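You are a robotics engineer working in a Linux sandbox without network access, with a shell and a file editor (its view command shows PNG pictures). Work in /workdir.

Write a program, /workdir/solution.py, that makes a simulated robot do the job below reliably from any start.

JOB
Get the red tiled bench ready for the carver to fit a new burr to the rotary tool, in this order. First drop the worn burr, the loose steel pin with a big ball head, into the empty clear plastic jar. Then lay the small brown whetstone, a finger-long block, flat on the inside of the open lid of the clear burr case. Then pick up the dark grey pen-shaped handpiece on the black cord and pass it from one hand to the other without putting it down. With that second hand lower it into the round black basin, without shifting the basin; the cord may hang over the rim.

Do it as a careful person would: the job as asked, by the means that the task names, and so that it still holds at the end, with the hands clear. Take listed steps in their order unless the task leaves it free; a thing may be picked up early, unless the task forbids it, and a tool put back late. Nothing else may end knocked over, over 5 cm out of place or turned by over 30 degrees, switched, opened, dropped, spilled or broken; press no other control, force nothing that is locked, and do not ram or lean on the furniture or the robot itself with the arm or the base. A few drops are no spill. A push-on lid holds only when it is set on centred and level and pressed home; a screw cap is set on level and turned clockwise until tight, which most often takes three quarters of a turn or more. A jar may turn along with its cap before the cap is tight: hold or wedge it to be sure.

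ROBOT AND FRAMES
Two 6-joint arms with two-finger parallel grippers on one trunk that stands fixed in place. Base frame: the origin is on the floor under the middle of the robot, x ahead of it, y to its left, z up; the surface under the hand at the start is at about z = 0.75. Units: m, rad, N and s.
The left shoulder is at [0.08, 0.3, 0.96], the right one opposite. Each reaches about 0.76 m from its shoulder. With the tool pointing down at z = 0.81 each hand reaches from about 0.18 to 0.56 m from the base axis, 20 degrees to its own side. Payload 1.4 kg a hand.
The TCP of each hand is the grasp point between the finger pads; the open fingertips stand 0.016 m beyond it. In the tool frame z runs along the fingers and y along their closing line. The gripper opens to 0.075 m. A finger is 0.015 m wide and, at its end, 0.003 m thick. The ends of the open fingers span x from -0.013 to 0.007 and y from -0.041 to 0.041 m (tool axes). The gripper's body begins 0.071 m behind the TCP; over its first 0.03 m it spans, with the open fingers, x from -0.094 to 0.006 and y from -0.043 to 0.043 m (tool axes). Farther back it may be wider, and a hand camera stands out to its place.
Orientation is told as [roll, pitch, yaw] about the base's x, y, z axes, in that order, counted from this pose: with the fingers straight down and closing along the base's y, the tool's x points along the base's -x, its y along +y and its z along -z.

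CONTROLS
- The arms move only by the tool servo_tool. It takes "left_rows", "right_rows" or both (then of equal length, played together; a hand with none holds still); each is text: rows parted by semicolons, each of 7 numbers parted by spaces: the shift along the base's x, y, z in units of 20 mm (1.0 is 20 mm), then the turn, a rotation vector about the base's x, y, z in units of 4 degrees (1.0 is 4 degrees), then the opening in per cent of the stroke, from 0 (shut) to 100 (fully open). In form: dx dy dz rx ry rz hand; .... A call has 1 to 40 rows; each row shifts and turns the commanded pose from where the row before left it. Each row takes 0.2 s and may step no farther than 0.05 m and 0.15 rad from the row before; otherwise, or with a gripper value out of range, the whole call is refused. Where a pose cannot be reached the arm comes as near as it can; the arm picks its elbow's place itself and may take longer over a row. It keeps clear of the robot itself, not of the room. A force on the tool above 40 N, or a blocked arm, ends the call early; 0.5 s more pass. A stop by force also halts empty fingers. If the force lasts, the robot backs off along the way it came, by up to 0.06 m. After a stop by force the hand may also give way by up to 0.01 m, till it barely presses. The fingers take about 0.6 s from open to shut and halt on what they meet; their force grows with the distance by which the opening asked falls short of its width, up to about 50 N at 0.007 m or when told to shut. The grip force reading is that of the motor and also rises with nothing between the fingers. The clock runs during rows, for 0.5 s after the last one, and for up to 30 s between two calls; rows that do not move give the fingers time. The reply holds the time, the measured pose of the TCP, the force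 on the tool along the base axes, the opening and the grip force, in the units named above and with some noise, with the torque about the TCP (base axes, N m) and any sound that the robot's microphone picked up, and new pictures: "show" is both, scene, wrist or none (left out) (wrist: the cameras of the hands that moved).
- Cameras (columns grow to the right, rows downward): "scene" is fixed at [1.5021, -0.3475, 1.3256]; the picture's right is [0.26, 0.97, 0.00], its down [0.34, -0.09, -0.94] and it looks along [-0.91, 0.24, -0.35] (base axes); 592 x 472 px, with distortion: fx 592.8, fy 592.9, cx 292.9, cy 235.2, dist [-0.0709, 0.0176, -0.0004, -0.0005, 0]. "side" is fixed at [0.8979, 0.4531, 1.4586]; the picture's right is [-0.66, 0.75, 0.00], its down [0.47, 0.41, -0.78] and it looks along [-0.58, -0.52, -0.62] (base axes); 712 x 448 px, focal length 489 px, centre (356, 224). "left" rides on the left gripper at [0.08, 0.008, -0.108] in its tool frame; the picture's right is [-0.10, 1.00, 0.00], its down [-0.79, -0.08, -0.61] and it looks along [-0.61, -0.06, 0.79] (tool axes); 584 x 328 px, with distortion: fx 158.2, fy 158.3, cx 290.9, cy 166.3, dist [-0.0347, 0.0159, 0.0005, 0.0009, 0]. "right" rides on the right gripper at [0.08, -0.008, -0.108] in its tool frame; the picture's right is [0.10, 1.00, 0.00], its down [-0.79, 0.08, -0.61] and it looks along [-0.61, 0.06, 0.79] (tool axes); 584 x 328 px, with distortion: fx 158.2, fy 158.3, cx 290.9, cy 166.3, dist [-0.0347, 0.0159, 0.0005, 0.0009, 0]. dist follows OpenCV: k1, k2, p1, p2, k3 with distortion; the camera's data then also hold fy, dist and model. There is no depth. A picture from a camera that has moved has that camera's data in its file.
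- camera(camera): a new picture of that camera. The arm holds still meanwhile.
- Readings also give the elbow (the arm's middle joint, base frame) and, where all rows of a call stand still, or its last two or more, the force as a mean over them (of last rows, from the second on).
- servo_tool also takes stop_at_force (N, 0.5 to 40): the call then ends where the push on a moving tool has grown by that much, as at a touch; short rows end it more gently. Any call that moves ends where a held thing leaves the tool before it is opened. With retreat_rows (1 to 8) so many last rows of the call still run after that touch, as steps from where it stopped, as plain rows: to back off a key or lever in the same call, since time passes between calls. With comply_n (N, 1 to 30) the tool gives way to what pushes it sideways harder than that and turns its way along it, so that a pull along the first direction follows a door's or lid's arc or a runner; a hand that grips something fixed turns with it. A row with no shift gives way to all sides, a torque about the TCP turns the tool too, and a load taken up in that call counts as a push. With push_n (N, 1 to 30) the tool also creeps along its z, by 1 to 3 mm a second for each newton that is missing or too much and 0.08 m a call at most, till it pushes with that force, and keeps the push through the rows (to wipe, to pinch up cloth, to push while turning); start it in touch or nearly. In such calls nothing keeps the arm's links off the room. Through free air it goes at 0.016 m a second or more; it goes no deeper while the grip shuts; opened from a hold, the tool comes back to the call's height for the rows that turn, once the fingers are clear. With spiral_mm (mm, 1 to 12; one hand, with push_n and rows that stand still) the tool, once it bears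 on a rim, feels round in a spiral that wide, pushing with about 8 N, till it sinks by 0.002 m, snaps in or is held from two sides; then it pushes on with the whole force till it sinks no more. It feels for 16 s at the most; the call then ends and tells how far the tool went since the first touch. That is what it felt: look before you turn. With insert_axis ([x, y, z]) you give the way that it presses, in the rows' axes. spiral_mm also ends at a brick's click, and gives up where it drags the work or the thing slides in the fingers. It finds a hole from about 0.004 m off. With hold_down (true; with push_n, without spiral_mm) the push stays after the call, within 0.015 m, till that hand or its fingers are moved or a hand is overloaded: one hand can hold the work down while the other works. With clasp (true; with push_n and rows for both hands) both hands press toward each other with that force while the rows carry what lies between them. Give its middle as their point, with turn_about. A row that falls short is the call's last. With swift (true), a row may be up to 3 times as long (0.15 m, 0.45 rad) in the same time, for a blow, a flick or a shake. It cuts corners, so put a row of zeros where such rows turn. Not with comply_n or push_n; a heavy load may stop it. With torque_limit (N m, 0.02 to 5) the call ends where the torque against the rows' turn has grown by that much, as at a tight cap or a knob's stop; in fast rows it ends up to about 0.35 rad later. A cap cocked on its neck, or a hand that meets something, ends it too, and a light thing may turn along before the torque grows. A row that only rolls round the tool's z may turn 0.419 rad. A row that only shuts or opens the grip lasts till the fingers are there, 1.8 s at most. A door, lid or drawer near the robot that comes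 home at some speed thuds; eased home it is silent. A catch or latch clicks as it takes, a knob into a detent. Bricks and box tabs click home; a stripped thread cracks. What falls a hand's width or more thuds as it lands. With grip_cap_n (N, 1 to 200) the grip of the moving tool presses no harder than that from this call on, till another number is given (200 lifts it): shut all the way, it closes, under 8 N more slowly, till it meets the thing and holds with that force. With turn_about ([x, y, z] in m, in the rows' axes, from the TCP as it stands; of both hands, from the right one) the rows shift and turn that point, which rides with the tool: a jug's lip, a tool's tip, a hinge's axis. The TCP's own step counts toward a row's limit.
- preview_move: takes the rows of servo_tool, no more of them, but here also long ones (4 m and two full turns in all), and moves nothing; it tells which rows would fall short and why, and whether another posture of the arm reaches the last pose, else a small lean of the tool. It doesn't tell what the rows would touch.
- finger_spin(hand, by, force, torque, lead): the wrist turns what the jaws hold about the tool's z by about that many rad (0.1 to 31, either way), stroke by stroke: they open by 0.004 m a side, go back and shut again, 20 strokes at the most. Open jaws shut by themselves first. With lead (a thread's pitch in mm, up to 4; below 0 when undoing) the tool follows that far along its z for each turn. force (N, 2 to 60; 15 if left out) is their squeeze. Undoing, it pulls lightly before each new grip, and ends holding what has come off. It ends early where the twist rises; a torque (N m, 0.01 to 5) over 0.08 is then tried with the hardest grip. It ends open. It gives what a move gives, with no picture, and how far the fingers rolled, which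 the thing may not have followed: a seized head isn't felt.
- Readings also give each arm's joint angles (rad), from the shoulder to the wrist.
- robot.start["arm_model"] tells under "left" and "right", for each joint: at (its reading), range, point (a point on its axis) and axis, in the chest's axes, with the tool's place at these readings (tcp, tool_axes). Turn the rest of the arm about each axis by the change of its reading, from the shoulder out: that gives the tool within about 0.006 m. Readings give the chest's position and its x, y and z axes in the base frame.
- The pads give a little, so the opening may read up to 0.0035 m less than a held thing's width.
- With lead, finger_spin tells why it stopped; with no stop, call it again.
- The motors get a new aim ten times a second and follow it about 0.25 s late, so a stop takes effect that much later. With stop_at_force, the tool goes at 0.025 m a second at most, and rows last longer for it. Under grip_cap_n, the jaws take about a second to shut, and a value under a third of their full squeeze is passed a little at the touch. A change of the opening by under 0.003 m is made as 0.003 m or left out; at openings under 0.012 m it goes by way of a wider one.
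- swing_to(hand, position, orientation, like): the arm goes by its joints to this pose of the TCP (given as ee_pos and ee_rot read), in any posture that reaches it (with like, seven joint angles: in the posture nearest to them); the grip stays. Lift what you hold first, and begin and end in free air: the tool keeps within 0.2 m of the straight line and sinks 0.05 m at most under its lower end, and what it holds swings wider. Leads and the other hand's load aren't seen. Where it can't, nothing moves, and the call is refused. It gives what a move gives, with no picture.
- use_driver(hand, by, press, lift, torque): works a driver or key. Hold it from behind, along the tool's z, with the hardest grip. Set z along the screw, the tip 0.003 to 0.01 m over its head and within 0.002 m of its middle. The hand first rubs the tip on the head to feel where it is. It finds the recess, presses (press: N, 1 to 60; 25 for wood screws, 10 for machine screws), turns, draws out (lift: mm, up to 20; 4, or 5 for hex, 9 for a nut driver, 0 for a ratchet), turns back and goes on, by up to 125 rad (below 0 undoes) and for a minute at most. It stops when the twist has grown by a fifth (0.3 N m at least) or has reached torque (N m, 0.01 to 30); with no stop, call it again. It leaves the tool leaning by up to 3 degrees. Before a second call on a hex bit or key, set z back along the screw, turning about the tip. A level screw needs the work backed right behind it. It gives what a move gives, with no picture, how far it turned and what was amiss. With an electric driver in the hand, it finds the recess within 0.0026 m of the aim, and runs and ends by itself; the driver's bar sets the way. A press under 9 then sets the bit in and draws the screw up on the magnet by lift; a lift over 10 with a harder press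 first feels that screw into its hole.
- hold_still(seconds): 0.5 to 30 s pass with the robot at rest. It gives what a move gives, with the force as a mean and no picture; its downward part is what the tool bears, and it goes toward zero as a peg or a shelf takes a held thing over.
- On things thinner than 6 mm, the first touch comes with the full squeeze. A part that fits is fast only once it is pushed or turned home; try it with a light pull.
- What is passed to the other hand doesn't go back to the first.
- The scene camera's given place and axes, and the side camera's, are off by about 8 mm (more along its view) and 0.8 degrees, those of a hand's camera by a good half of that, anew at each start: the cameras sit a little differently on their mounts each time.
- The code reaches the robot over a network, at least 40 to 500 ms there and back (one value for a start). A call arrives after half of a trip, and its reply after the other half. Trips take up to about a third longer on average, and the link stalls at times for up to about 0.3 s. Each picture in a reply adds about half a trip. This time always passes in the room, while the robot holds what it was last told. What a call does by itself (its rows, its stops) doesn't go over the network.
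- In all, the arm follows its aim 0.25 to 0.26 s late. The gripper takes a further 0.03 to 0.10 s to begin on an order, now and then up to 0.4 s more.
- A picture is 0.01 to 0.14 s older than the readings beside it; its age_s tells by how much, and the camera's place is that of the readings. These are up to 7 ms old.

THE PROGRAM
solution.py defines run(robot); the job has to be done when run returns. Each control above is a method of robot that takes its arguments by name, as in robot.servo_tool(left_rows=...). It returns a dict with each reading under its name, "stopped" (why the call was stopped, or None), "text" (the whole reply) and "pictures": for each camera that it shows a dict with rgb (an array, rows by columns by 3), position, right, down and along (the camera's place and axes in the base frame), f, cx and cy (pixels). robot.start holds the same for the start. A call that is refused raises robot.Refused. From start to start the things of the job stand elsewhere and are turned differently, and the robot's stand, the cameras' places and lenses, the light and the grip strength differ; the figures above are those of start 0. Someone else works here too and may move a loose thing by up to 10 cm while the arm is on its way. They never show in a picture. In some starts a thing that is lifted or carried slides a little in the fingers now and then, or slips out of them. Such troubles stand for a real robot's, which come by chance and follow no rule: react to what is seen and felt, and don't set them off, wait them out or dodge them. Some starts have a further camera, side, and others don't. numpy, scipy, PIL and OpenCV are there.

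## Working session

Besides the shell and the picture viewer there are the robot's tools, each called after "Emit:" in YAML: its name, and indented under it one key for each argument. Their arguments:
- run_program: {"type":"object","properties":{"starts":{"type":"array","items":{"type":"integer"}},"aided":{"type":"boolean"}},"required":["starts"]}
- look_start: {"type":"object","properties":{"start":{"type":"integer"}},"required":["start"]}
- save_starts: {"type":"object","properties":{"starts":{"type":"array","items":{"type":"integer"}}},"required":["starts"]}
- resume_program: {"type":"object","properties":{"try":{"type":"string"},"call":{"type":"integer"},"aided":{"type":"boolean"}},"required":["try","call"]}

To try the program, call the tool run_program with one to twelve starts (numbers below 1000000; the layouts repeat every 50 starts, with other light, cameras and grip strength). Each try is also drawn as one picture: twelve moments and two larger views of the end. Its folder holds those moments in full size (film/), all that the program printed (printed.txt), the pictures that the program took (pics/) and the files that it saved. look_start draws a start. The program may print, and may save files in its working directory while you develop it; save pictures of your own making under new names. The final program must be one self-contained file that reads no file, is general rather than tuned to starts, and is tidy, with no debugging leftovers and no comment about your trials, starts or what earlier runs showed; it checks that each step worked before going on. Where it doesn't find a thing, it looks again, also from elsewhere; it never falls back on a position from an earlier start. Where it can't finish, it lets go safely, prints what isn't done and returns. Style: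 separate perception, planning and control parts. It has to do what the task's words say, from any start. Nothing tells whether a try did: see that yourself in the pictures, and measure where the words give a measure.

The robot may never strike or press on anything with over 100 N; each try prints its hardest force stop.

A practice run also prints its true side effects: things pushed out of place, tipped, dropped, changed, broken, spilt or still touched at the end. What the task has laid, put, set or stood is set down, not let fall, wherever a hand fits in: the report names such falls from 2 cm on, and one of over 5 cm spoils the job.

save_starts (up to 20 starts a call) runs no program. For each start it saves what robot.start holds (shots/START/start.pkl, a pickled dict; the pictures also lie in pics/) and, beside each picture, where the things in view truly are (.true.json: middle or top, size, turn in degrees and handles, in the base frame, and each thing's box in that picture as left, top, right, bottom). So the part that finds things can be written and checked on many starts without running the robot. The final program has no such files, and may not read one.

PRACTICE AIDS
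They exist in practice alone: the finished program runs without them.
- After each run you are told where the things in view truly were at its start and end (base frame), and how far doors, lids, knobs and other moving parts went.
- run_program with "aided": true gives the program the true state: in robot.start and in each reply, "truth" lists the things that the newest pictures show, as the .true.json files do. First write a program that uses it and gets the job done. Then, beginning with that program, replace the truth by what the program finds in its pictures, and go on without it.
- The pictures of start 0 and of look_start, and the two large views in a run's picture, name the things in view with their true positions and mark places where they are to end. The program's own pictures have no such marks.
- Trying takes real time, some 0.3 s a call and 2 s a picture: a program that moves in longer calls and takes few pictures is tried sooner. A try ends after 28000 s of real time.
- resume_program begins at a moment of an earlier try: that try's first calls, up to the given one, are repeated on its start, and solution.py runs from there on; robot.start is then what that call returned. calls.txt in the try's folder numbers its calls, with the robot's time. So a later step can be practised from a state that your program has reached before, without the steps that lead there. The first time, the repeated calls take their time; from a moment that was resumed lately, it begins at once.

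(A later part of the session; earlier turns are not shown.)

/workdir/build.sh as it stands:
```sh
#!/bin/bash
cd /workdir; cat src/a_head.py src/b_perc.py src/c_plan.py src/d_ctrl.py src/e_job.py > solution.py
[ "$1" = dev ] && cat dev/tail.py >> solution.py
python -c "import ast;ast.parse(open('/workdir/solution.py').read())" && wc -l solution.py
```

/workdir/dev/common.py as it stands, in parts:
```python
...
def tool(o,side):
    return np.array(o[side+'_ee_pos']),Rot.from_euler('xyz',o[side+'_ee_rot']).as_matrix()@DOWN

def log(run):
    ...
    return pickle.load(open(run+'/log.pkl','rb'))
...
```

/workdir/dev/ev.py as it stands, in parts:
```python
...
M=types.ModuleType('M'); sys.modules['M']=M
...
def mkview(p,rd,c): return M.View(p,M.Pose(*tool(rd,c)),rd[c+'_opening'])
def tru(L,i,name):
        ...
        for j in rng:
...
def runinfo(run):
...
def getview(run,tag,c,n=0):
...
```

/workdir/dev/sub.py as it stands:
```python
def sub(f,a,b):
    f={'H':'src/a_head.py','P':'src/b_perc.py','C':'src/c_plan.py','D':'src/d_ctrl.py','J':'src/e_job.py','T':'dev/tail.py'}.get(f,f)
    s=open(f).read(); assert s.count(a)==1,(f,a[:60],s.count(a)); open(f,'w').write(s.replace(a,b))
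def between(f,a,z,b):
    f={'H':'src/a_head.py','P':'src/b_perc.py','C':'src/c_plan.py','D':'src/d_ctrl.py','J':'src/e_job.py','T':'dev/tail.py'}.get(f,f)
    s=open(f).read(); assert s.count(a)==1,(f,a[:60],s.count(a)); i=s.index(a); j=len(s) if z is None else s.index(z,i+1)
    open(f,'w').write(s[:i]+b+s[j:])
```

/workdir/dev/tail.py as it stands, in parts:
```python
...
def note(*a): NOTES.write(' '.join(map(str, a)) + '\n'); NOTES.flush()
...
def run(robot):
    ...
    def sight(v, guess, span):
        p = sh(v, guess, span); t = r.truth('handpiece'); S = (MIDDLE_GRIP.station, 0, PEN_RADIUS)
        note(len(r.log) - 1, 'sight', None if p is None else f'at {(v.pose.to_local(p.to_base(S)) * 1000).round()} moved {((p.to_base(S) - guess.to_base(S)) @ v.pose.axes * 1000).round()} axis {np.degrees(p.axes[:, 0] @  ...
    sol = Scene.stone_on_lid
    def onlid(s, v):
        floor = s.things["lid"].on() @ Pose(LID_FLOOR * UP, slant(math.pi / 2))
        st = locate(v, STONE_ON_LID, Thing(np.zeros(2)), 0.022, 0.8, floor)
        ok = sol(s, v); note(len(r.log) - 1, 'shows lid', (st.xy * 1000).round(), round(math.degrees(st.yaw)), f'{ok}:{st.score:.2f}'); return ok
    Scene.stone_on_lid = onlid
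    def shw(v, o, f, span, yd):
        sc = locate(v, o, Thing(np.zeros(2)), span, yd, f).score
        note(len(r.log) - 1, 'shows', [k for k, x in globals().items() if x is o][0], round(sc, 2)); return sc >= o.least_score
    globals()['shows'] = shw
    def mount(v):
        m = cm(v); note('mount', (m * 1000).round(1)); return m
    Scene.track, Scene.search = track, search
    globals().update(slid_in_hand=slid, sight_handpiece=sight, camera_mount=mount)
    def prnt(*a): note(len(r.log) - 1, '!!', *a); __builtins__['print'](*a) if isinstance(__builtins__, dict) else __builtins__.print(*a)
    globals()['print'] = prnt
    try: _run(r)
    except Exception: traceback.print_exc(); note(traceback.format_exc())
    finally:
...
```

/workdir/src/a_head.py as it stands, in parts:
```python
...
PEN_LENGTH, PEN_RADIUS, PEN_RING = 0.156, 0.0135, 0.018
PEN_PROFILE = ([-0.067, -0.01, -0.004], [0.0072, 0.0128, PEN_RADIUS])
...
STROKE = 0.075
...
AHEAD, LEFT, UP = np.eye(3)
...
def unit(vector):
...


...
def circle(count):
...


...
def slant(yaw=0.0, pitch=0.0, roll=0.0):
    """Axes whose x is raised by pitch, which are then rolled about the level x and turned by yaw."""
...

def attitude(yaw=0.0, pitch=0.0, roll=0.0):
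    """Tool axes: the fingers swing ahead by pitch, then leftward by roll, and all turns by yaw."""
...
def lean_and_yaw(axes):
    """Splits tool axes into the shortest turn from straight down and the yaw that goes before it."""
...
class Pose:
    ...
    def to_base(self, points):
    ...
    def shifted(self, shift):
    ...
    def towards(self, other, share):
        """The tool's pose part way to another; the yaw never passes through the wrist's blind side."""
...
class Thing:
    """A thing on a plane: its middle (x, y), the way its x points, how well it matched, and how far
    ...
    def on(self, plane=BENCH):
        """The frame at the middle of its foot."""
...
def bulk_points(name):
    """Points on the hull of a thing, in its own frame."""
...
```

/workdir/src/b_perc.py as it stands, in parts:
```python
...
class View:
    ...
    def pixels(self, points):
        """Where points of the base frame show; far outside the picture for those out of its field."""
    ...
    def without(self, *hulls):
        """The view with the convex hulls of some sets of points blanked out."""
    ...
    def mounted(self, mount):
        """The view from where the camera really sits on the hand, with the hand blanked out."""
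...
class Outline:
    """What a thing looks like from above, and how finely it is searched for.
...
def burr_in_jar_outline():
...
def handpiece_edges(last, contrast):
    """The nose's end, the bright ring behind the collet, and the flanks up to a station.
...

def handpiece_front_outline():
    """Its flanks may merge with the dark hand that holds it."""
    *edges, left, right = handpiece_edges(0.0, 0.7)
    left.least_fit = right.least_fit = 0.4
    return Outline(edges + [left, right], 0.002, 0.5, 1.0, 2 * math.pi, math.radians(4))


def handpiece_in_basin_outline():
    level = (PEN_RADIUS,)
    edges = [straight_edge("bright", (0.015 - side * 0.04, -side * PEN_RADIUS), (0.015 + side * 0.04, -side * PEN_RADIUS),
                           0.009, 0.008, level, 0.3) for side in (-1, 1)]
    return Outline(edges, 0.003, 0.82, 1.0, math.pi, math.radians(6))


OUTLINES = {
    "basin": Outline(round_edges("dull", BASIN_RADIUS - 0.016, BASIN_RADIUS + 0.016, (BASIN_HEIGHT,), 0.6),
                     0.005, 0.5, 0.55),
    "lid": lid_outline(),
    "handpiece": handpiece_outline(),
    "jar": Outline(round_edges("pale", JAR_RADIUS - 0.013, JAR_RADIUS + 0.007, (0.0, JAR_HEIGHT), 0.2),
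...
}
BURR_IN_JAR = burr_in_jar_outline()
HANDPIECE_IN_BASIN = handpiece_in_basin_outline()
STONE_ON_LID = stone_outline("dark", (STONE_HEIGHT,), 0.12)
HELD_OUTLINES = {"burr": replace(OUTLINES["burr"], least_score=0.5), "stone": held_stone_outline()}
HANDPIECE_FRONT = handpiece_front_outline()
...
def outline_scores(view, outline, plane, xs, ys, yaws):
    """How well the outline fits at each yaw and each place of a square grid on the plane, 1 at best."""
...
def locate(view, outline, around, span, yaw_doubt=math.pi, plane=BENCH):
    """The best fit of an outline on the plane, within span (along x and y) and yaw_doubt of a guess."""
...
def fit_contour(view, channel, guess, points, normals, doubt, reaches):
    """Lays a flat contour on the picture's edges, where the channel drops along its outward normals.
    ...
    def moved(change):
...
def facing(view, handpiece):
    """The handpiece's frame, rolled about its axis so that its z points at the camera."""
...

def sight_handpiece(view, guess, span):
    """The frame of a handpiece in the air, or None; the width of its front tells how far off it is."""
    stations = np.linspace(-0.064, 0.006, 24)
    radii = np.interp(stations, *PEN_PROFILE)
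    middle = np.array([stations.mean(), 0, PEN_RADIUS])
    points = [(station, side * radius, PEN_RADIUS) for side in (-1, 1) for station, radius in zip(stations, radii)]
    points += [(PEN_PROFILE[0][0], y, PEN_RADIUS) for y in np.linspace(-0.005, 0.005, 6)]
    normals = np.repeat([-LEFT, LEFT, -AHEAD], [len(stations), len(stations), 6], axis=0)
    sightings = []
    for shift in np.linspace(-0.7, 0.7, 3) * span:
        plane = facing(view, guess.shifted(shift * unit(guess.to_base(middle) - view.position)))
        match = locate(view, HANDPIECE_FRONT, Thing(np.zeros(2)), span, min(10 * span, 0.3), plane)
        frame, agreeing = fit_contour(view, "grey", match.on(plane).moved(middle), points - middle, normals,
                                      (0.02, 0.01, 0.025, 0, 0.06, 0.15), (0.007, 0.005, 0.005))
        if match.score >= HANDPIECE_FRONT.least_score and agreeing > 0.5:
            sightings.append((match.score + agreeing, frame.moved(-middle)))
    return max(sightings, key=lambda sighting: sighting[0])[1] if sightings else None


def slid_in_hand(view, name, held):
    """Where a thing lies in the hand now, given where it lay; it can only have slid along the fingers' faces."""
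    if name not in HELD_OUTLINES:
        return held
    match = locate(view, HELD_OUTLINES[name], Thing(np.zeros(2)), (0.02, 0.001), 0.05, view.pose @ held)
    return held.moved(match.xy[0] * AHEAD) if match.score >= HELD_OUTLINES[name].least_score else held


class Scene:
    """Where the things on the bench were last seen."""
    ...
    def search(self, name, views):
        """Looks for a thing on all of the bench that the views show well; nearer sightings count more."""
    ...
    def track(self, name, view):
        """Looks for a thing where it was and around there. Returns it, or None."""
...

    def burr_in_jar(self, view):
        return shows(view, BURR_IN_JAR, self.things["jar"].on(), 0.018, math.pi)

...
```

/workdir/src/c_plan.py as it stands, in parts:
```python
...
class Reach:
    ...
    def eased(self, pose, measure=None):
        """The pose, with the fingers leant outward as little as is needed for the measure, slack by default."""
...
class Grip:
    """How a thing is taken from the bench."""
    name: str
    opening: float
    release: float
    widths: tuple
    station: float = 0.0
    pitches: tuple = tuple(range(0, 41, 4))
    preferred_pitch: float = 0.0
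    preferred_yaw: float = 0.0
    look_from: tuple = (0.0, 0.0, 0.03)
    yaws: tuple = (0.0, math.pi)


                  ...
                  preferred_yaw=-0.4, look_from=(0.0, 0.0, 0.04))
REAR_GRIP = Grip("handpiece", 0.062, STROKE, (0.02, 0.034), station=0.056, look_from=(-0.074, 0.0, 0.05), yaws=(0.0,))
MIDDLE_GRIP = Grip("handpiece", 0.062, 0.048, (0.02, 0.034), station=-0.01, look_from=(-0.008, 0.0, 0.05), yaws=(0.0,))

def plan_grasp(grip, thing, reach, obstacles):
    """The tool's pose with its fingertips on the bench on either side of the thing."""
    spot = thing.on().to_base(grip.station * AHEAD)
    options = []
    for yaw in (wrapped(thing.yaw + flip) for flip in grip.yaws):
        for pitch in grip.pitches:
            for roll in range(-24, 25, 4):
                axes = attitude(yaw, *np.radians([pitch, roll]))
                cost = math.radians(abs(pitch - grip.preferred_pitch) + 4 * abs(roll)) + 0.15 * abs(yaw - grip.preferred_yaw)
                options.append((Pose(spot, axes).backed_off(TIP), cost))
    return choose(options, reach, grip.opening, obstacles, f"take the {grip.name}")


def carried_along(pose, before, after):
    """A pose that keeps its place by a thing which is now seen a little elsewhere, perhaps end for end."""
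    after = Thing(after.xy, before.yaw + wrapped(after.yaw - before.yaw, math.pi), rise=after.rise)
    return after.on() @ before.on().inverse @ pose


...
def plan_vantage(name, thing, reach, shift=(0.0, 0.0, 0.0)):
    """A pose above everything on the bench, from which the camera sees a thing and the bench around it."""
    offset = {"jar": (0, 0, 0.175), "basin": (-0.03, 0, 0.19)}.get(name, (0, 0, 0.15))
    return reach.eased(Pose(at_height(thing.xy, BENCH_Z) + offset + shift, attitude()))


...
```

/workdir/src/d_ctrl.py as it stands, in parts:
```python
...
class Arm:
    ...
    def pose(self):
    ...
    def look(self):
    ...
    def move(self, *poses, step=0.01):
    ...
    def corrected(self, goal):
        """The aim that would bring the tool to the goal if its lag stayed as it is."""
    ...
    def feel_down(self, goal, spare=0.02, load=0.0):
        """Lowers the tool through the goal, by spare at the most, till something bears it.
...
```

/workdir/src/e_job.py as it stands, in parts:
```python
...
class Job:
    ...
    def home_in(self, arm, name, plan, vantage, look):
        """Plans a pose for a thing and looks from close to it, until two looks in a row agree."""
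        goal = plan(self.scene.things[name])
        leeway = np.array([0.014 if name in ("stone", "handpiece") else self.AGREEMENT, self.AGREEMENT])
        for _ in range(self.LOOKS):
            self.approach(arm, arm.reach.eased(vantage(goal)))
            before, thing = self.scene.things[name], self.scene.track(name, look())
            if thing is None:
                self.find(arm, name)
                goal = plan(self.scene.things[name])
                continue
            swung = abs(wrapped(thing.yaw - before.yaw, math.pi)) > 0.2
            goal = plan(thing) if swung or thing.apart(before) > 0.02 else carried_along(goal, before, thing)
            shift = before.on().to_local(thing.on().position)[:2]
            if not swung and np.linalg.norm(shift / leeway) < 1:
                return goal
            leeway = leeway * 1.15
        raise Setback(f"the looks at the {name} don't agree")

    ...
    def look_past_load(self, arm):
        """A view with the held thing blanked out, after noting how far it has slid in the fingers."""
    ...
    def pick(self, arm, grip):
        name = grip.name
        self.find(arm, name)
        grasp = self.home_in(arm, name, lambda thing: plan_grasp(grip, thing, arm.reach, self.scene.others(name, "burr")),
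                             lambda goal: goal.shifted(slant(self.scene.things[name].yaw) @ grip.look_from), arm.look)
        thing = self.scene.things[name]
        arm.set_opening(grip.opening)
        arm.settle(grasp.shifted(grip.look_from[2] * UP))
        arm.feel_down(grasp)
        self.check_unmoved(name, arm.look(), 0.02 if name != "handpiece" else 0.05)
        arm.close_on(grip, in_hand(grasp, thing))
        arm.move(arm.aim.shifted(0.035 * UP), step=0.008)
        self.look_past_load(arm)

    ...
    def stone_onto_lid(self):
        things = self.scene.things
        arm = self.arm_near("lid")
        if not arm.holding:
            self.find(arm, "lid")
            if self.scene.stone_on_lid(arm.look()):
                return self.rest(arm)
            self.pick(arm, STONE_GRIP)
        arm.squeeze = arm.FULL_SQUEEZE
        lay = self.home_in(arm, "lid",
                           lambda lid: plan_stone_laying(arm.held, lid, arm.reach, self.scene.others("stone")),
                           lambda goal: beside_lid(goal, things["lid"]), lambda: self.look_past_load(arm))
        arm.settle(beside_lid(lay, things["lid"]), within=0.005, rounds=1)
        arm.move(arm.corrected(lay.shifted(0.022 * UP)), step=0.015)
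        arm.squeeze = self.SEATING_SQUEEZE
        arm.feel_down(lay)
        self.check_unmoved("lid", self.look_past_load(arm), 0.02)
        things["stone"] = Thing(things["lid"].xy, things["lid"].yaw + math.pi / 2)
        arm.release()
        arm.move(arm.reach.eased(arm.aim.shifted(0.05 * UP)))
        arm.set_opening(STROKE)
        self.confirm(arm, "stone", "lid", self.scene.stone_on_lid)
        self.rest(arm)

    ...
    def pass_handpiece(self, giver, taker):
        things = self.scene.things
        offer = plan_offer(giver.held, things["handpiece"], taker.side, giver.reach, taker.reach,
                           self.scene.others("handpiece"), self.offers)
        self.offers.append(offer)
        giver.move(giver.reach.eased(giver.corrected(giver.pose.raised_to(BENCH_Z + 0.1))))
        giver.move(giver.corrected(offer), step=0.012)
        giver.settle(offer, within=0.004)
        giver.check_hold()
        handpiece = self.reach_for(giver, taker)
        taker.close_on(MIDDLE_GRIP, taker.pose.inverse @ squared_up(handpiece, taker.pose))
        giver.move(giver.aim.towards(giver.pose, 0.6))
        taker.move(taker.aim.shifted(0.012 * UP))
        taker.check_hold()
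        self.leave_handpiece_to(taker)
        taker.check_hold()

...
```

```bash
cd /workdir && python - <<'EOF'
import sys; sys.path.insert(0,'dev')
from sub import *
sub('C','''{"jar": (0, 0, 0.175), "basin": (-0.03, 0, 0.19)}.get(name, (0, 0, 0.15))''','''{"jar": (0, 0, 0.175), "basin": (-0.03, 0, 0.19), "handpiece": (-0.045, 0, 0.15)}.get(name, (0, 0, 0.15))''')
sub('C','''    yaws: tuple = (0.0, math.pi)
''','''    look_lean: float = 1.0
    yaws: tuple = (0.0, math.pi)
''')
between('C','REAR_GRIP = ','def plan_grasp','''REAR_GRIP = Grip("handpiece", 0.062, STROKE, (0.02, 0.034), station=0.054, look_from=(-0.066, 0.0, 0.05), look_lean=0.4,
                 yaws=(0.0,))
MIDDLE_GRIP = Grip("handpiece", 0.062, 0.048, (0.02, 0.034), station=-0.01, look_from=(-0.008, 0.0, 0.05), yaws=(0.0,))


''')
sub('C','def carried_along(','''def plan_close_look(grip, grasp, thing):
    """A pose near the grasp, with a share of its lean, from which the camera sees all of the thing."""
    upright = Pose(grasp.position, attitude(lean_and_yaw(grasp.axes)[1]))
    return upright.towards(grasp, grip.look_lean).shifted(slant(thing.yaw) @ grip.look_from)


def carried_along(''')
sub('J','lambda goal: goal.shifted(slant(self.scene.things[name].yaw) @ grip.look_from), arm.look)','lambda goal: plan_close_look(grip, goal, self.scene.things[name]), arm.look)')
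EOF
cd dev; cat > t_sight2.py <<'EOF'
from ev import *
import glob,os
from multiprocessing import Pool
import warnings; warnings.simplefilter('ignore')
def job(run):
    S,L,mt=runinfo(run); out=[]
    for i,t,cc,p,rd,_ in S:
        if 'reach_for' not in t: continue
        v=mkview(p,rd,cc).mounted(mt[cc]); c,_=tru(L,i,'handpiece')
        g=np.array(rd['right_ee_pos']); Rr=tool(rd,'right')[1]
        first=not out or t0+8<i; t0=i
        ax=M.unit(g-c); ax=M.unit(ax-Rr[:,1]*(ax@Rr[:,1])) ; ax=M.unit(np.array([1,0,0.])*.7+.3*ax)
        y=M.unit(np.cross(M.UP,ax)); axes=np.column_stack([ax,y,np.cross(ax,y)])
        res=[]
        for d in((0,0,0),(0.02,0.005,0.01),(-0.02,-0.005,0.01)) if first else ((0,0,0),(0.012,0,0),(-0.012,0,0)):
            guess=M.Pose(c+d,axes).moved(-M.PEN_RADIUS*M.UP)
            s=M.sight_handpiece(v,guess,0.045 if first else 0.03)
            res.append(None if s is None else (s.to_base((0,0,M.PEN_RADIUS))-c)@v.pose.axes*1000)
        out.append((i,first,res))
    return run,out
if __name__=='__main__':
    runs=[os.path.basename(d) for d in sorted(glob.glob('/workdir/runs/*')) if os.path.basename(d)[:3] in sys.argv[1:]]
    with Pool(2) as P: R=P.map(job,runs)
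    dev=[];none=0
    for run,out in R:
        A=np.array([r for i,f,res in out for r in res if r is not None]); med=np.median(A,0); dev+=list(A-med)
        bad=[f"{i}{'F'*f}:{None if r is None else (r-med).round().astype(int)}" for i,f,res in out for r in res if r is None or np.abs(r-med).max()>11]
        none+=sum(r is None for i,f,res in out for r in res)
        if bad: print(run,med.round(),*dict.fromkeys(bad))
    print(len(dev),'none',none,'sd',np.std(dev,0).round(1))
EOF
time python t_sight2.py 013 015 | cut -c1-250
```

```text
013_start27 [  2.  -3. -11.] 177F:[  1   0 -14] 177F:[  1   1 -18] 177F:[  1   0 -12]
013_start30 [  9. -11.   1.] 117F:[  0   1 -12] 117F:[  0   1 -13] 117F:[  0   1 -14]
015_start26 [  5. -11. -17.] 122F:None 122F:[-44  23  -8] 129:[-19   0  -5] 129:[-18   0  -4] 129:[-17   0  -7] 133:[-17  -1  -8] 133:[-19  -1  -8] 133:[-17  -1  -6] 137:[-23  -2  -2] 137:[-24  -2  -4] 139:[-22  -2  -2]
182 none 1 sd [5.8 1.9 3.9]
real	0m24.496s
user	0m40.718s
sys	0m5.299s
```

```bash
cd /workdir/dev && python - <<'EOF'
from ev import *
ims=[]
for run,i in [('015_start26',122),('015_start26',125),('015_start26',129),('015_start26',149),('015_start22',None),('015_start7',None)]:
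    if i is None: i=[x[0] for x in runinfo(run)[0] if 'reach_for' in x[1]][0]
    v,L,i=getview(run,i,None)
    c,yaw=tru(L,i,'handpiece')
    o=M.HANDPIECE_FRONT
    im=cv2.resize(v.picture['rgb'],None,fx=3,fy=3,interpolation=cv2.INTER_CUBIC); im=(255*(im/255.)**.6).astype(np.uint8)
    for sh,col in((-.03,(255,255,0)),(0,(0,255,0)),(.03,(0,255,255))):
        g=M.Pose(c,np.eye(3)).moved(-M.PEN_RADIUS*M.UP); g=g.shifted(sh*M.unit(c-v.position))
        plane=M.facing(v,g)
        th=M.locate(v,o,M.Thing(np.zeros(2)),0.045,0.3,plane)
        fits=[]
        for e in o.edges:
            oo=M.replace(o,edges=[M.replace(e,least_fit=-1)])
            fits.append(M.outline_scores(v,oo,plane,th.xy[0]+np.array([0,.001]),th.xy[1]+np.array([0,.001]),[th.yaw])[0,0,0])
        print(run,i,sh,((th.xy)*1000).round(),round(th.yaw,2),round(th.score,2),np.round(fits,1))
        F=th.on(plane)
        for P in [(M.PEN_RING,y,1.9*M.PEN_RADIUS) for y in(-.008,.008)]+[(-.067,y,M.PEN_RADIUS) for y in(-.007,.007)]:
            u=v.pixels(F.to_base(P))*3+1; cv2.circle(im,(int(u[0]),int(u[1])),2,col,-1)
    ims.append(im[0:620,690:940])
cv2.imwrite('/workdir/dev/g1.png',np.hstack(ims)[...,::-1])
EOF
```

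```text
015_start26 122 -0.03 [ 6. -5.] 0.24 0.53 [ 0.7  0.9  0.1  0.2  0.8 -0.5  0.9]
015_start26 122 0 [-3. -9.] 0.18 0.54 [ 0.9  1.   0.9 -0.   0.8 -0.2  0.8]
015_start26 122 0.03 [47. 14.] 0.25 0.56 [ 0.5  1.  -0.2  0.5  0.9 -0.4  0.6]
015_start26 125 -0.03 [23. -7.] 0.08 0.61 [ 0.6  1.  -0.2  0.5  0.8 -0.4  0.9]
015_start26 125 0 [  1. -10.] 0.14 0.66 [0.5 1.  1.  0.6 0.8 0.3 0.8]
015_start26 125 0.03 [-15. -16.] 0.08 0.67 [0.6 1.  0.3 0.8 0.9 0.6 0.8]
015_start26 129 -0.03 [27. -9.] 0.03 0.55 [ 0.3  1.  -0.1  0.4  0.8 -0.3  1. ]
015_start26 129 0 [ 17. -12.] 0.05 0.58 [0.3 1.  0.6 0.6 0.9 0.2 1. ]
015_start26 129 0.03 [  5. -14.] 0.13 0.58 [0.3 1.  1.  0.6 0.5 0.1 0.9]
015_start26 149 -0.03 [  2. -10.] 0.06 0.67 [ 0.9  1.   0.   0.8  1.  -0.3  0.9]
015_start26 149 0 [ -4. -12.] 0.09 0.74 [0.9 1.  0.9 0.9 1.  0.1 0.8]
015_start26 149 0.03 [-20. -16.] 0.07 0.71 [0.9 1.  0.2 0.9 0.9 0.6 0.9]
015_start22 117 -0.03 [14. -3.] -0.1 0.68 [ 0.9  1.  -0.3  0.8  0.9  0.1  1. ]
015_start22 117 0 [-3. -1.] -0.08 0.84 [0.9 1.  0.9 0.8 0.9 0.7 0.9]
015_start22 117 0.03 [-14.   1.] -0.05 0.71 [0.9 1.  0.3 0.8 1.  0.7 0.9]
015_start7 126 -0.03 [12.  1.] -0.09 0.7 [ 0.9  1.   0.1  0.9  1.  -0.1  1. ]
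015_start7 126 0 [-1.  4.] -0.07 0.83 [0.9 1.  0.9 0.9 1.  0.6 1. ]
015_start7 126 0.03 [-10.   4.] -0.08 0.81 [0.9 1.  0.5 0.9 1.  0.9 1. ]
```

View /workdir/dev/g1.png

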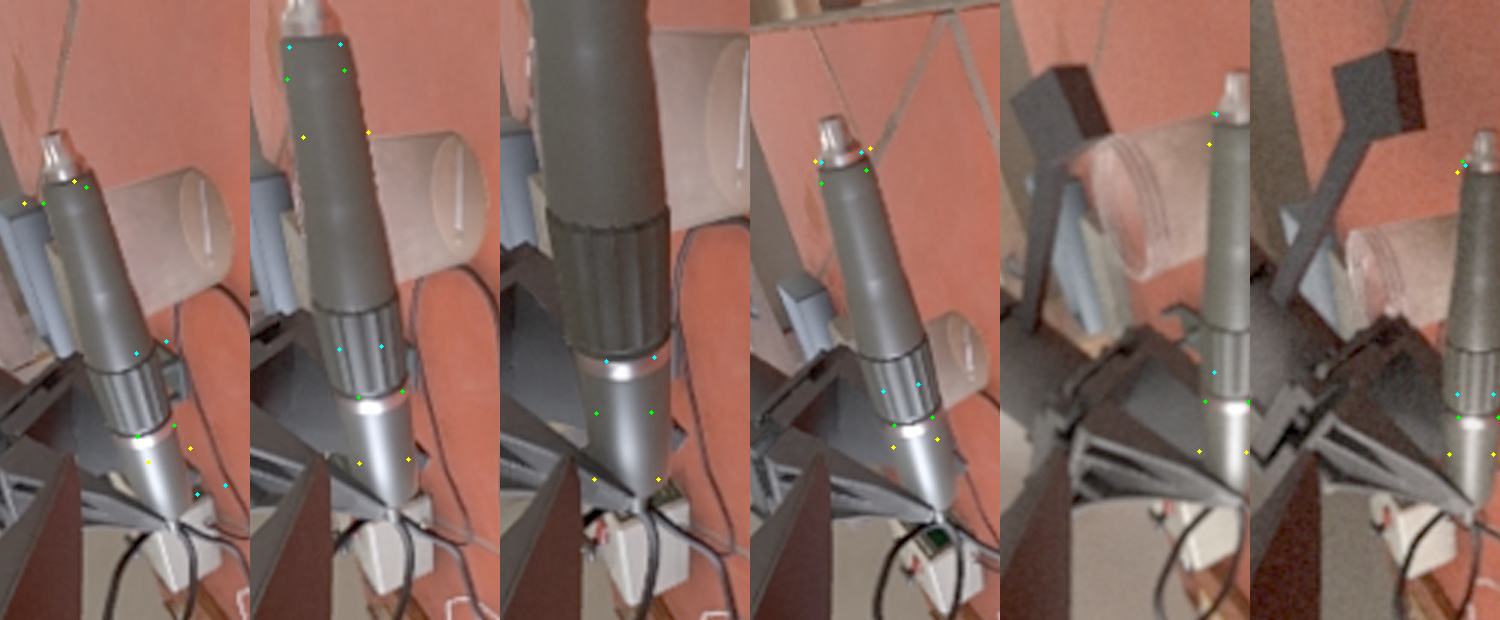

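```bash
cd /workdir && python - <<'EOF'
import sys; sys.path.insert(0,'dev')
from sub import *
between('P','def handpiece_front_outline','def handpiece_in_basin_outline','''def handpiece_front_outline():
    """In the air its ring is well lit, but a flank may merge with the dark hand that holds it."""
    nose, cone, ring, *flanks = handpiece_edges(0.0, 0.7)
    edges = [nose, cone, replace(ring, least_fit=-1.0)] + [replace(flank, least_fit=0.3) for flank in flanks]
    return Outline(edges, 0.002, 0.52, 1.0, 2 * math.pi, math.radians(4))


''')
between('P','def sight_handpiece(','def slid_in_hand','''def sight_handpiece(view, guess, span):
    """The frame of a handpiece in the air, or None; the size of its front tells how far off it is."""
    stations, across = np.linspace(-0.064, 0.006, 24), np.linspace(-0.004, 0.004, 8)
    radii = np.interp(stations, *PEN_PROFILE)
    middle = np.array([stations.mean(), 0, PEN_RADIUS])
    points = [(station, side * radius, PEN_RADIUS) for side in (-1, 1) for station, radius in zip(stations, radii)]
    points += [(PEN_PROFILE[0][0], y, PEN_RADIUS) for y in across] + [(PEN_RING, y, 2 * PEN_RADIUS) for y in across]
    normals = np.repeat([-LEFT, LEFT, -AHEAD, AHEAD], [len(stations)] * 2 + [len(across)] * 2, axis=0)
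    sightings = []
    for shift in np.linspace(-0.7, 0.7, 5) * span:
        plane = facing(view, guess.shifted(shift * unit(guess.to_base(middle) - view.position)))
        match = locate(view, HANDPIECE_FRONT, Thing(np.zeros(2)), span, min(10 * span, 0.3), plane)
        if match.score < HANDPIECE_FRONT.least_score:
            continue
        frame, agreeing = fit_contour(view, "grey", match.on(plane).moved(middle), points - middle, normals,
                                      (0.02, 0.01, 0.025, 0, 0.06, 0.15), (0.007, 0.005, 0.005))
        if agreeing > 0.5:
            sightings.append((match.score + agreeing, frame.moved(-middle)))
    return max(sightings, key=lambda sighting: sighting[0])[1] if sightings else None


''')
EOF
cd dev; time python t_sight2.py 012 013 015 | cut -c1-250
```

```text
015_start26 [  7. -11. -13.] 122F:[-44  22 -13]
255 none 0 sd [3.1 1.7 1.6]
real	0m43.326s
user	1m15.518s
sys	0m7.020s
```

```bash
cd /workdir/dev && python - <<'EOF'
from ev import *
v,L,i=getview('015_start26',122,None); c,yaw=tru(L,i,'handpiece'); rd=L[i][1]['reading']
fc=M.fit_contour; lo=M.locate
def loc(*a):
    t=lo(*a); print('  match',(t.xy*1000).round(),round(t.yaw,2),round(t.score,2)); return t
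def fit(*a):
    f,ag=fc(*a); print('     ->',((f.to_base((0.029,0,0))-c)@v.pose.axes*1000).round(),round(ag,2)); return f,ag
M.locate=loc; M.fit_contour=fit
g=np.array(rd['right_ee_pos']); Rr=tool(rd,'right')[1]
ax=M.unit(g-c); ax=M.unit(ax-Rr[:,1]*(ax@Rr[:,1])) ; ax=M.unit(np.array([1,0,0.])*.7+.3*ax)
y=M.unit(np.cross(M.UP,ax)); axes=np.column_stack([ax,y,np.cross(ax,y)]); print(ax)
for d in((0,0,0),(0.02,0.005,0.01),(-0.02,-0.005,0.01)):
    print(d); M.sight_handpiece(v,M.Pose(c+d,axes).moved(-M.PEN_RADIUS*M.UP),0.045)
EOF
```

```text
[ 0.99997737  0.00523215 -0.00422936]
(0, 0, 0)
  match [-11. -43.] 0.11 0.52
     -> [ 18. -29. -62.] 0.33
  match [ -6. -11.] 0.11 0.61
     -> [  7. -11. -10.] 0.59
  match [-3. -9.] 0.17 0.61
     -> [  7. -11. -10.] 0.59
  match [-10. -14.] 0.11 0.57
     -> [  7. -12. -10.] 0.59
  match [-11. -14.] 0.1 0.56
     -> [  7. -12. -10.] 0.59
(0.02, 0.005, 0.01)
  match [34. 18.] 0.17 0.58
     -> [-37.  11. -26.] 0.75
  match [28. -1.] -0.11 0.55
     -> [-47. -11.  -3.] 0.39
  match [-29.  -4.] 0.12 0.62
     -> [  7. -11. -10.] 0.59
  match [-29.  -1.] 0.17 0.6
     -> [  7. -11. -10.] 0.59
  match [-39.  -5.] 0.1 0.57
     -> [  6. -12.  -9.] 0.59
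(-0.02, -0.005, 0.01)
  match [  5. -27.] 0.23 0.53
     -> [ 21. -19. -56.] 0.41
  match [13. -1.] 0.11 0.61
     -> [  7. -11. -10.] 0.59
  match [18.  0.] 0.14 0.61
     -> [  7. -11. -10.] 0.59
  match [12. -2.] 0.11 0.57
     -> [  6. -12.  -9.] 0.61
  match [ 8. -3.] 0.09 0.56
     -> [  6. -12.  -9.] 0.56
```

```bash
cd /workdir && python - <<'EOF'
import sys; sys.path.insert(0,'dev')
from sub import *
sub('P','''    return max(sightings, key=lambda sighting: sighting[0])[1] if sightings else None


def slid''','''    support = [sum(merit for merit, other in sightings if np.linalg.norm(other.position - frame.position) < 0.005) + own
               for own, frame in sightings]
    return sightings[np.argmax(support)][1] if sightings else None


def slid''')
sub('P','''    """The frame of a handpiece in the air, or None; the size of its front tells how far off it is."""''','''    """The frame of a handpiece in the air, or None. Fits are begun at several distances, and vote."""''')
EOF
cd dev; time python t_sight2.py 012 013 015 | cut -c1-250; grep -n "stone\|lid" ../runs/015_start7/notes.txt | cut -d: -f2- | cut -c1-150; python - <<'EOF'
from ev import *
for run in('015_start26','015_start35'):
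    L=log(run); last=None
    for i,(n,k,o) in enumerate(L):
        for t in o.get('truth',[]):
            if t['name']=='plastic jar' and 'centre' in t:
                c=np.array(t['centre'])
                if last is not None and np.abs(c-last[1]).max()>0.0005: print(run,last[0],i,k['tag'],c-last[1])
                last=(i,c)
EOF
```

```text
255 none 0 sd [1.4 0.9 1.6]
20 search lid [0.55  0.282] -4 s=0.88 rise=0 err=[-13.   2.] -4
20 search stone [0.472 0.375] 70 s=0.88 rise=0 err=[-13.   3.] -18
38 slid burr [-0. -0. 16.] by -2.0 op 0.0016
42 slid burr [-0. -0. 16.] by 0.2 op 0.0016
46 slid burr [-0. -0. 16.] by unseen op 0.0016
53 track lid find/spot [0.558 0.283] -5 s=0.98 rise=0 err=[-5.  3.] -5
54 shows lid [-24.  25.] 34 False:0.34
56 track stone pick/find/spot [0.469 0.372] 74 s=0.90 rise=0 err=[-16.  -0.] -14
58 track stone pick/home_in [0.449 0.31 ] 84 s=0.76 rise=0 err=[-10.   3.] -3
61 track stone pick/home_in [0.459 0.308] 86 s=0.92 rise=0 err=[-0.  1.] -1
63 track stone pick/home_in [0.46  0.308] -94 s=0.94 rise=0 err=[1. 1.] -1
78 slid stone [ 3.  0. 15.] by -3.3 op 0.0271
80 slid stone [-4.  0. 17.] by 7.1 op 0.0271
80 track lid home_in/look_past_load [0.565 0.27 ] -6 s=0.93 rise=0 err=[  2. -10.] -6
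82 slid stone [-4.  0. 17.] by 0.2 op 0.0271
82 track lid home_in/look_past_load [0.566 0.269] -6 s=0.92 rise=0 err=[  3. -11.] -6
93 slid stone [-2.  0. 16.] by -1.7 op 0.0278
98 track lid confirm [0.56  0.285] -3 s=0.89 rise=0 err=[-2.  5.] -3
98 shows lid [-10.  13.] -24 False:0.87
100 track lid confirm [0.589 0.276] -3 s=0.78 rise=0 err=[27. -4.] -3
100 shows lid [ -2. -14.] 8 True:0.83
015_start26 143 144 handpiece_into_basin/pass_handpiece [-0.005 -0.002  0.   ]
015_start35 47 48 burr_into_jar/release [-0.001  0.     0.   ]
real	0m44.883s
user	1m19.210s
sys	0m7.339s
```

```bash
cd /workdir/dev && cat > t_lid4.py <<'EOF'
from ev import *
import glob,os,re
from multiprocessing import Pool
def job(run):
    S,L,mt=runinfo(run)
    x=[x for x in S if x[1]=='stone_onto_lid/look_past_load']
    if not x: return
    i,t,cc,p,rd,_=x[-1]
    if rd['left_ee_rot'][2]>0: return
    v=mkview(p,rd,cc).mounted(mt[cc]); c,yaw=tru(L,i,'lid')
    off=(tru(L,i+3,'stone')[0]-tru(L,i+3,'lid')[0])[:2]
    l=[l for l in open(f'/workdir/runs/{run}/notes.txt') if ' slid stone' in l and int(l.split()[0])<=i][-2]
    h=np.array([float(q) for q in re.search(r'\[(.*?)\]',l).group(1).split()])/1000
    sp=v.pose.to_base(h); syaw=M.lean_and_yaw(v.pose.axes)[1]
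    v=v.without(M.Pose(sp,M.slant(syaw)).to_base(M.bulk_points('stone')))
    sc=M.Scene(); sc.things={'basin':M.Thing(tru(L,i,'basin')[0][:2]+(-.003,.005)),'lid':M.Thing(sp[:2],syaw+math.pi/2)}
    th=sc.track('lid',v)
    return run,(off*1000).round(),None if th is None else ((sp[:2]-th.xy-off)*1000).round(),th and round(th.score,2)
if __name__=='__main__':
    runs=[os.path.basename(d) for d in sorted(glob.glob('/workdir/runs/*')) if os.path.basename(d)[:3] in sys.argv[1:]]
    with Pool(2) as P: R=[r for r in P.map(job,runs) if r]
    for r in R: print(*r)
EOF
python t_lid4.py 012 013 015
```

```text
012_start14 [-3.  7.] [-31.  -2.] 0.54
012_start15 [-4. -6.] [-21.   3.] 0.59
012_start19 [-3. -1.] [-33.   3.] 0.6
012_start20 [-6. -5.] [-8.  4.] 0.58
012_start21 [-4. -9.] [-15.  10.] 0.56
013_start27 [-4. 13.] [-32.  -5.] 0.54
013_start28 [-9.  1.] [-30.   4.] 0.58
013_start29 [-6.  4.] [-27.  -2.] 0.6
013_start30 [-3.  4.] [-30.  -0.] 0.57
013_start31 [-6. 12.] [-30.  -4.] 0.57
013_start32 [-6. 16.] [-32.   1.] 0.54
013_start34 [-6.  5.] [-30.  -4.] 0.62
015_start15 [-3. -4.] [-28.  -1.] 0.6
015_start20 [-3.  4.] [-2. -2.] 0.51
015_start22 [-1.  3.] [-29.  -2.] 0.59
015_start26 [-4. -3.] [-18.   6.] 0.57
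015_start30 [-2. -1.] [-28.   1.] 0.58
015_start32 [-1. -7.] [-2.  4.] 0.6
015_start35 [0. 2.] [-24.  -5.] 0.58
015_start7 [ -2. -14.] [-25.   0.] 0.61
```

```bash
cd /workdir/dev && python - <<'EOF'
s=open('t_lid4.py').read()
a=s.index("    sc=M.Scene()"); b=s.index("if __name__")
s=s[:a]+'''    v=v.without(M.Thing(tru(L,i,'basin')[0][:2]+(-.003,.005)).on().to_base(M.bulk_points('basin')))
    F=M.Thing(sp[:2]-(off[0],0),syaw+math.pi/2).on()
    o=M.OUTLINES['lid']; out=[]
    for oo in (o,M.replace(o,edges=o.edges[2:3]),M.replace(o,edges=o.edges[1:3])):
        th=M.locate(v,oo,M.Thing(np.zeros(2)),(0.001,0.02),0.05,F)
        out+=[round((-th.xy[1]-off[1])*1000),round(th.score,2)]
    return run,(off*1000).round(),*out
'''+s[b:]
open('t_lid4.py','w').write(s)
EOF
python t_lid4.py 012 013 015
```

```text
012_start14 [-3.  7.] -3 0.48 -3 1.0 -3 0.62
012_start15 [-4. -6.] 2 0.59 3 1.0 3 0.69
012_start19 [-3. -1.] 0 0.53 1 1.0 0 0.68
012_start20 [-6. -5.] 5 0.57 6 1.0 6 0.67
012_start21 [-4. -9.] 5 0.55 5 1.0 6 0.6
013_start27 [-4. 13.] -4 0.46 -6 1.0 -5 0.62
013_start28 [-9.  1.] 2 0.51 1 1.0 1 0.62
013_start29 [-6.  4.] -1 0.5 -1 1.0 -1 0.67
013_start30 [-3.  4.] 0 0.5 -1 1.0 0 0.68
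013_start31 [-6. 12.] -2 0.49 -3 1.0 -3 0.62
013_start32 [-6. 16.] 2 0.46 2 0.8 2 0.58
013_start34 [-6.  5.] -2 0.51 -1 1.0 -2 0.69
015_start15 [-3. -4.] -3 0.55 -1 1.0 0 0.66
015_start20 [-3.  4.] 0 0.51 0 1.0 0 0.62
015_start22 [-1.  3.] -1 0.5 -1 1.0 0 0.64
015_start26 [-4. -3.] 10 0.52 10 1.0 12 0.65
015_start30 [-2. -1.] 1 0.52 0 1.0 1 0.68
015_start32 [-1. -7.] 2 0.6 3 1.0 3 0.69
015_start35 [0. 2.] -1 0.5 -1 1.0 -1 0.62
015_start7 [ -2. -14.] -1 0.59 -1 1.0 -1 0.69
```

```bash
cd /workdir && python - <<'EOF'
import sys; sys.path.insert(0,'dev')
from sub import *
sub('P','BURR_IN_JAR = burr_in_jar_outline()\n','BURR_IN_JAR = burr_in_jar_outline()\nLID_END = replace(OUTLINES["lid"], edges=OUTLINES["lid"].edges[2:3], least_score=0.75)\n')
sub('P','''    def burr_in_jar(self, view):''','''    def lid_end_offset(self, view):
        """How far along the lid its left end shows from where it is expected; zero where that end is hidden."""
        frame = self.things["lid"].on()
        end = locate(view, LID_END, Thing(np.zeros(2)), (0.001, 0.016), 0.05, frame)
        return frame.axes[:, 1] * end.xy[1] * (end.score >= LID_END.least_score)

    def burr_in_jar(self, view):''')
sub('J','''            before, thing = self.scene.things[name], self.scene.track(name, look())
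''','''            before, held = self.scene.things[name], arm.held
            thing = self.scene.track(name, look())
            if held is not None:
                goal = goal @ held @ arm.held.inverse
''')
sub('J','''        arm.squeeze = self.SEATING_SQUEEZE
        arm.feel_down(lay)
''','''        bed = lay @ arm.held
        bed = bed.shifted(0.7 * self.scene.lid_end_offset(self.look_past_load(arm)))
        arm.squeeze = self.SEATING_SQUEEZE
        arm.feel_down(bed @ arm.held.inverse)
''')
sub('J','''        giver.move(giver.corrected(offer), step=0.012)
''','''        giver.move(giver.reach.eased(giver.corrected(offer.shifted(0.02 * UP))), step=0.012)
''')
sub('T','''    Scene.stone_on_lid = onlid
''','''    Scene.stone_on_lid = onlid
    leo = Scene.lid_end_offset
    def lend(s, v):
        o = leo(s, v); note(len(r.log) - 1, 'lidend', (o * 1000).round()); return o
    Scene.lid_end_offset = lend
''')
EOF
./build.sh dev; python -c "import solution"; rm -f notes.txt; sed -n '/def feel_down/,$p' src/d_ctrl.py | head -8
```

```text
1485 solution.py
    def feel_down(self, goal, spare=0.02, load=0.0):
        """Lowers the tool through the goal, by spare at the most, till something bears it.

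        load is the weight (N) of what the hand holds.
        """
        hover = goal.raised_to(min(goal.position[2] + 0.012, self.pose.position[2]))
        self.move(self.corrected(hover), step=0.008)
        stalled = 0
```

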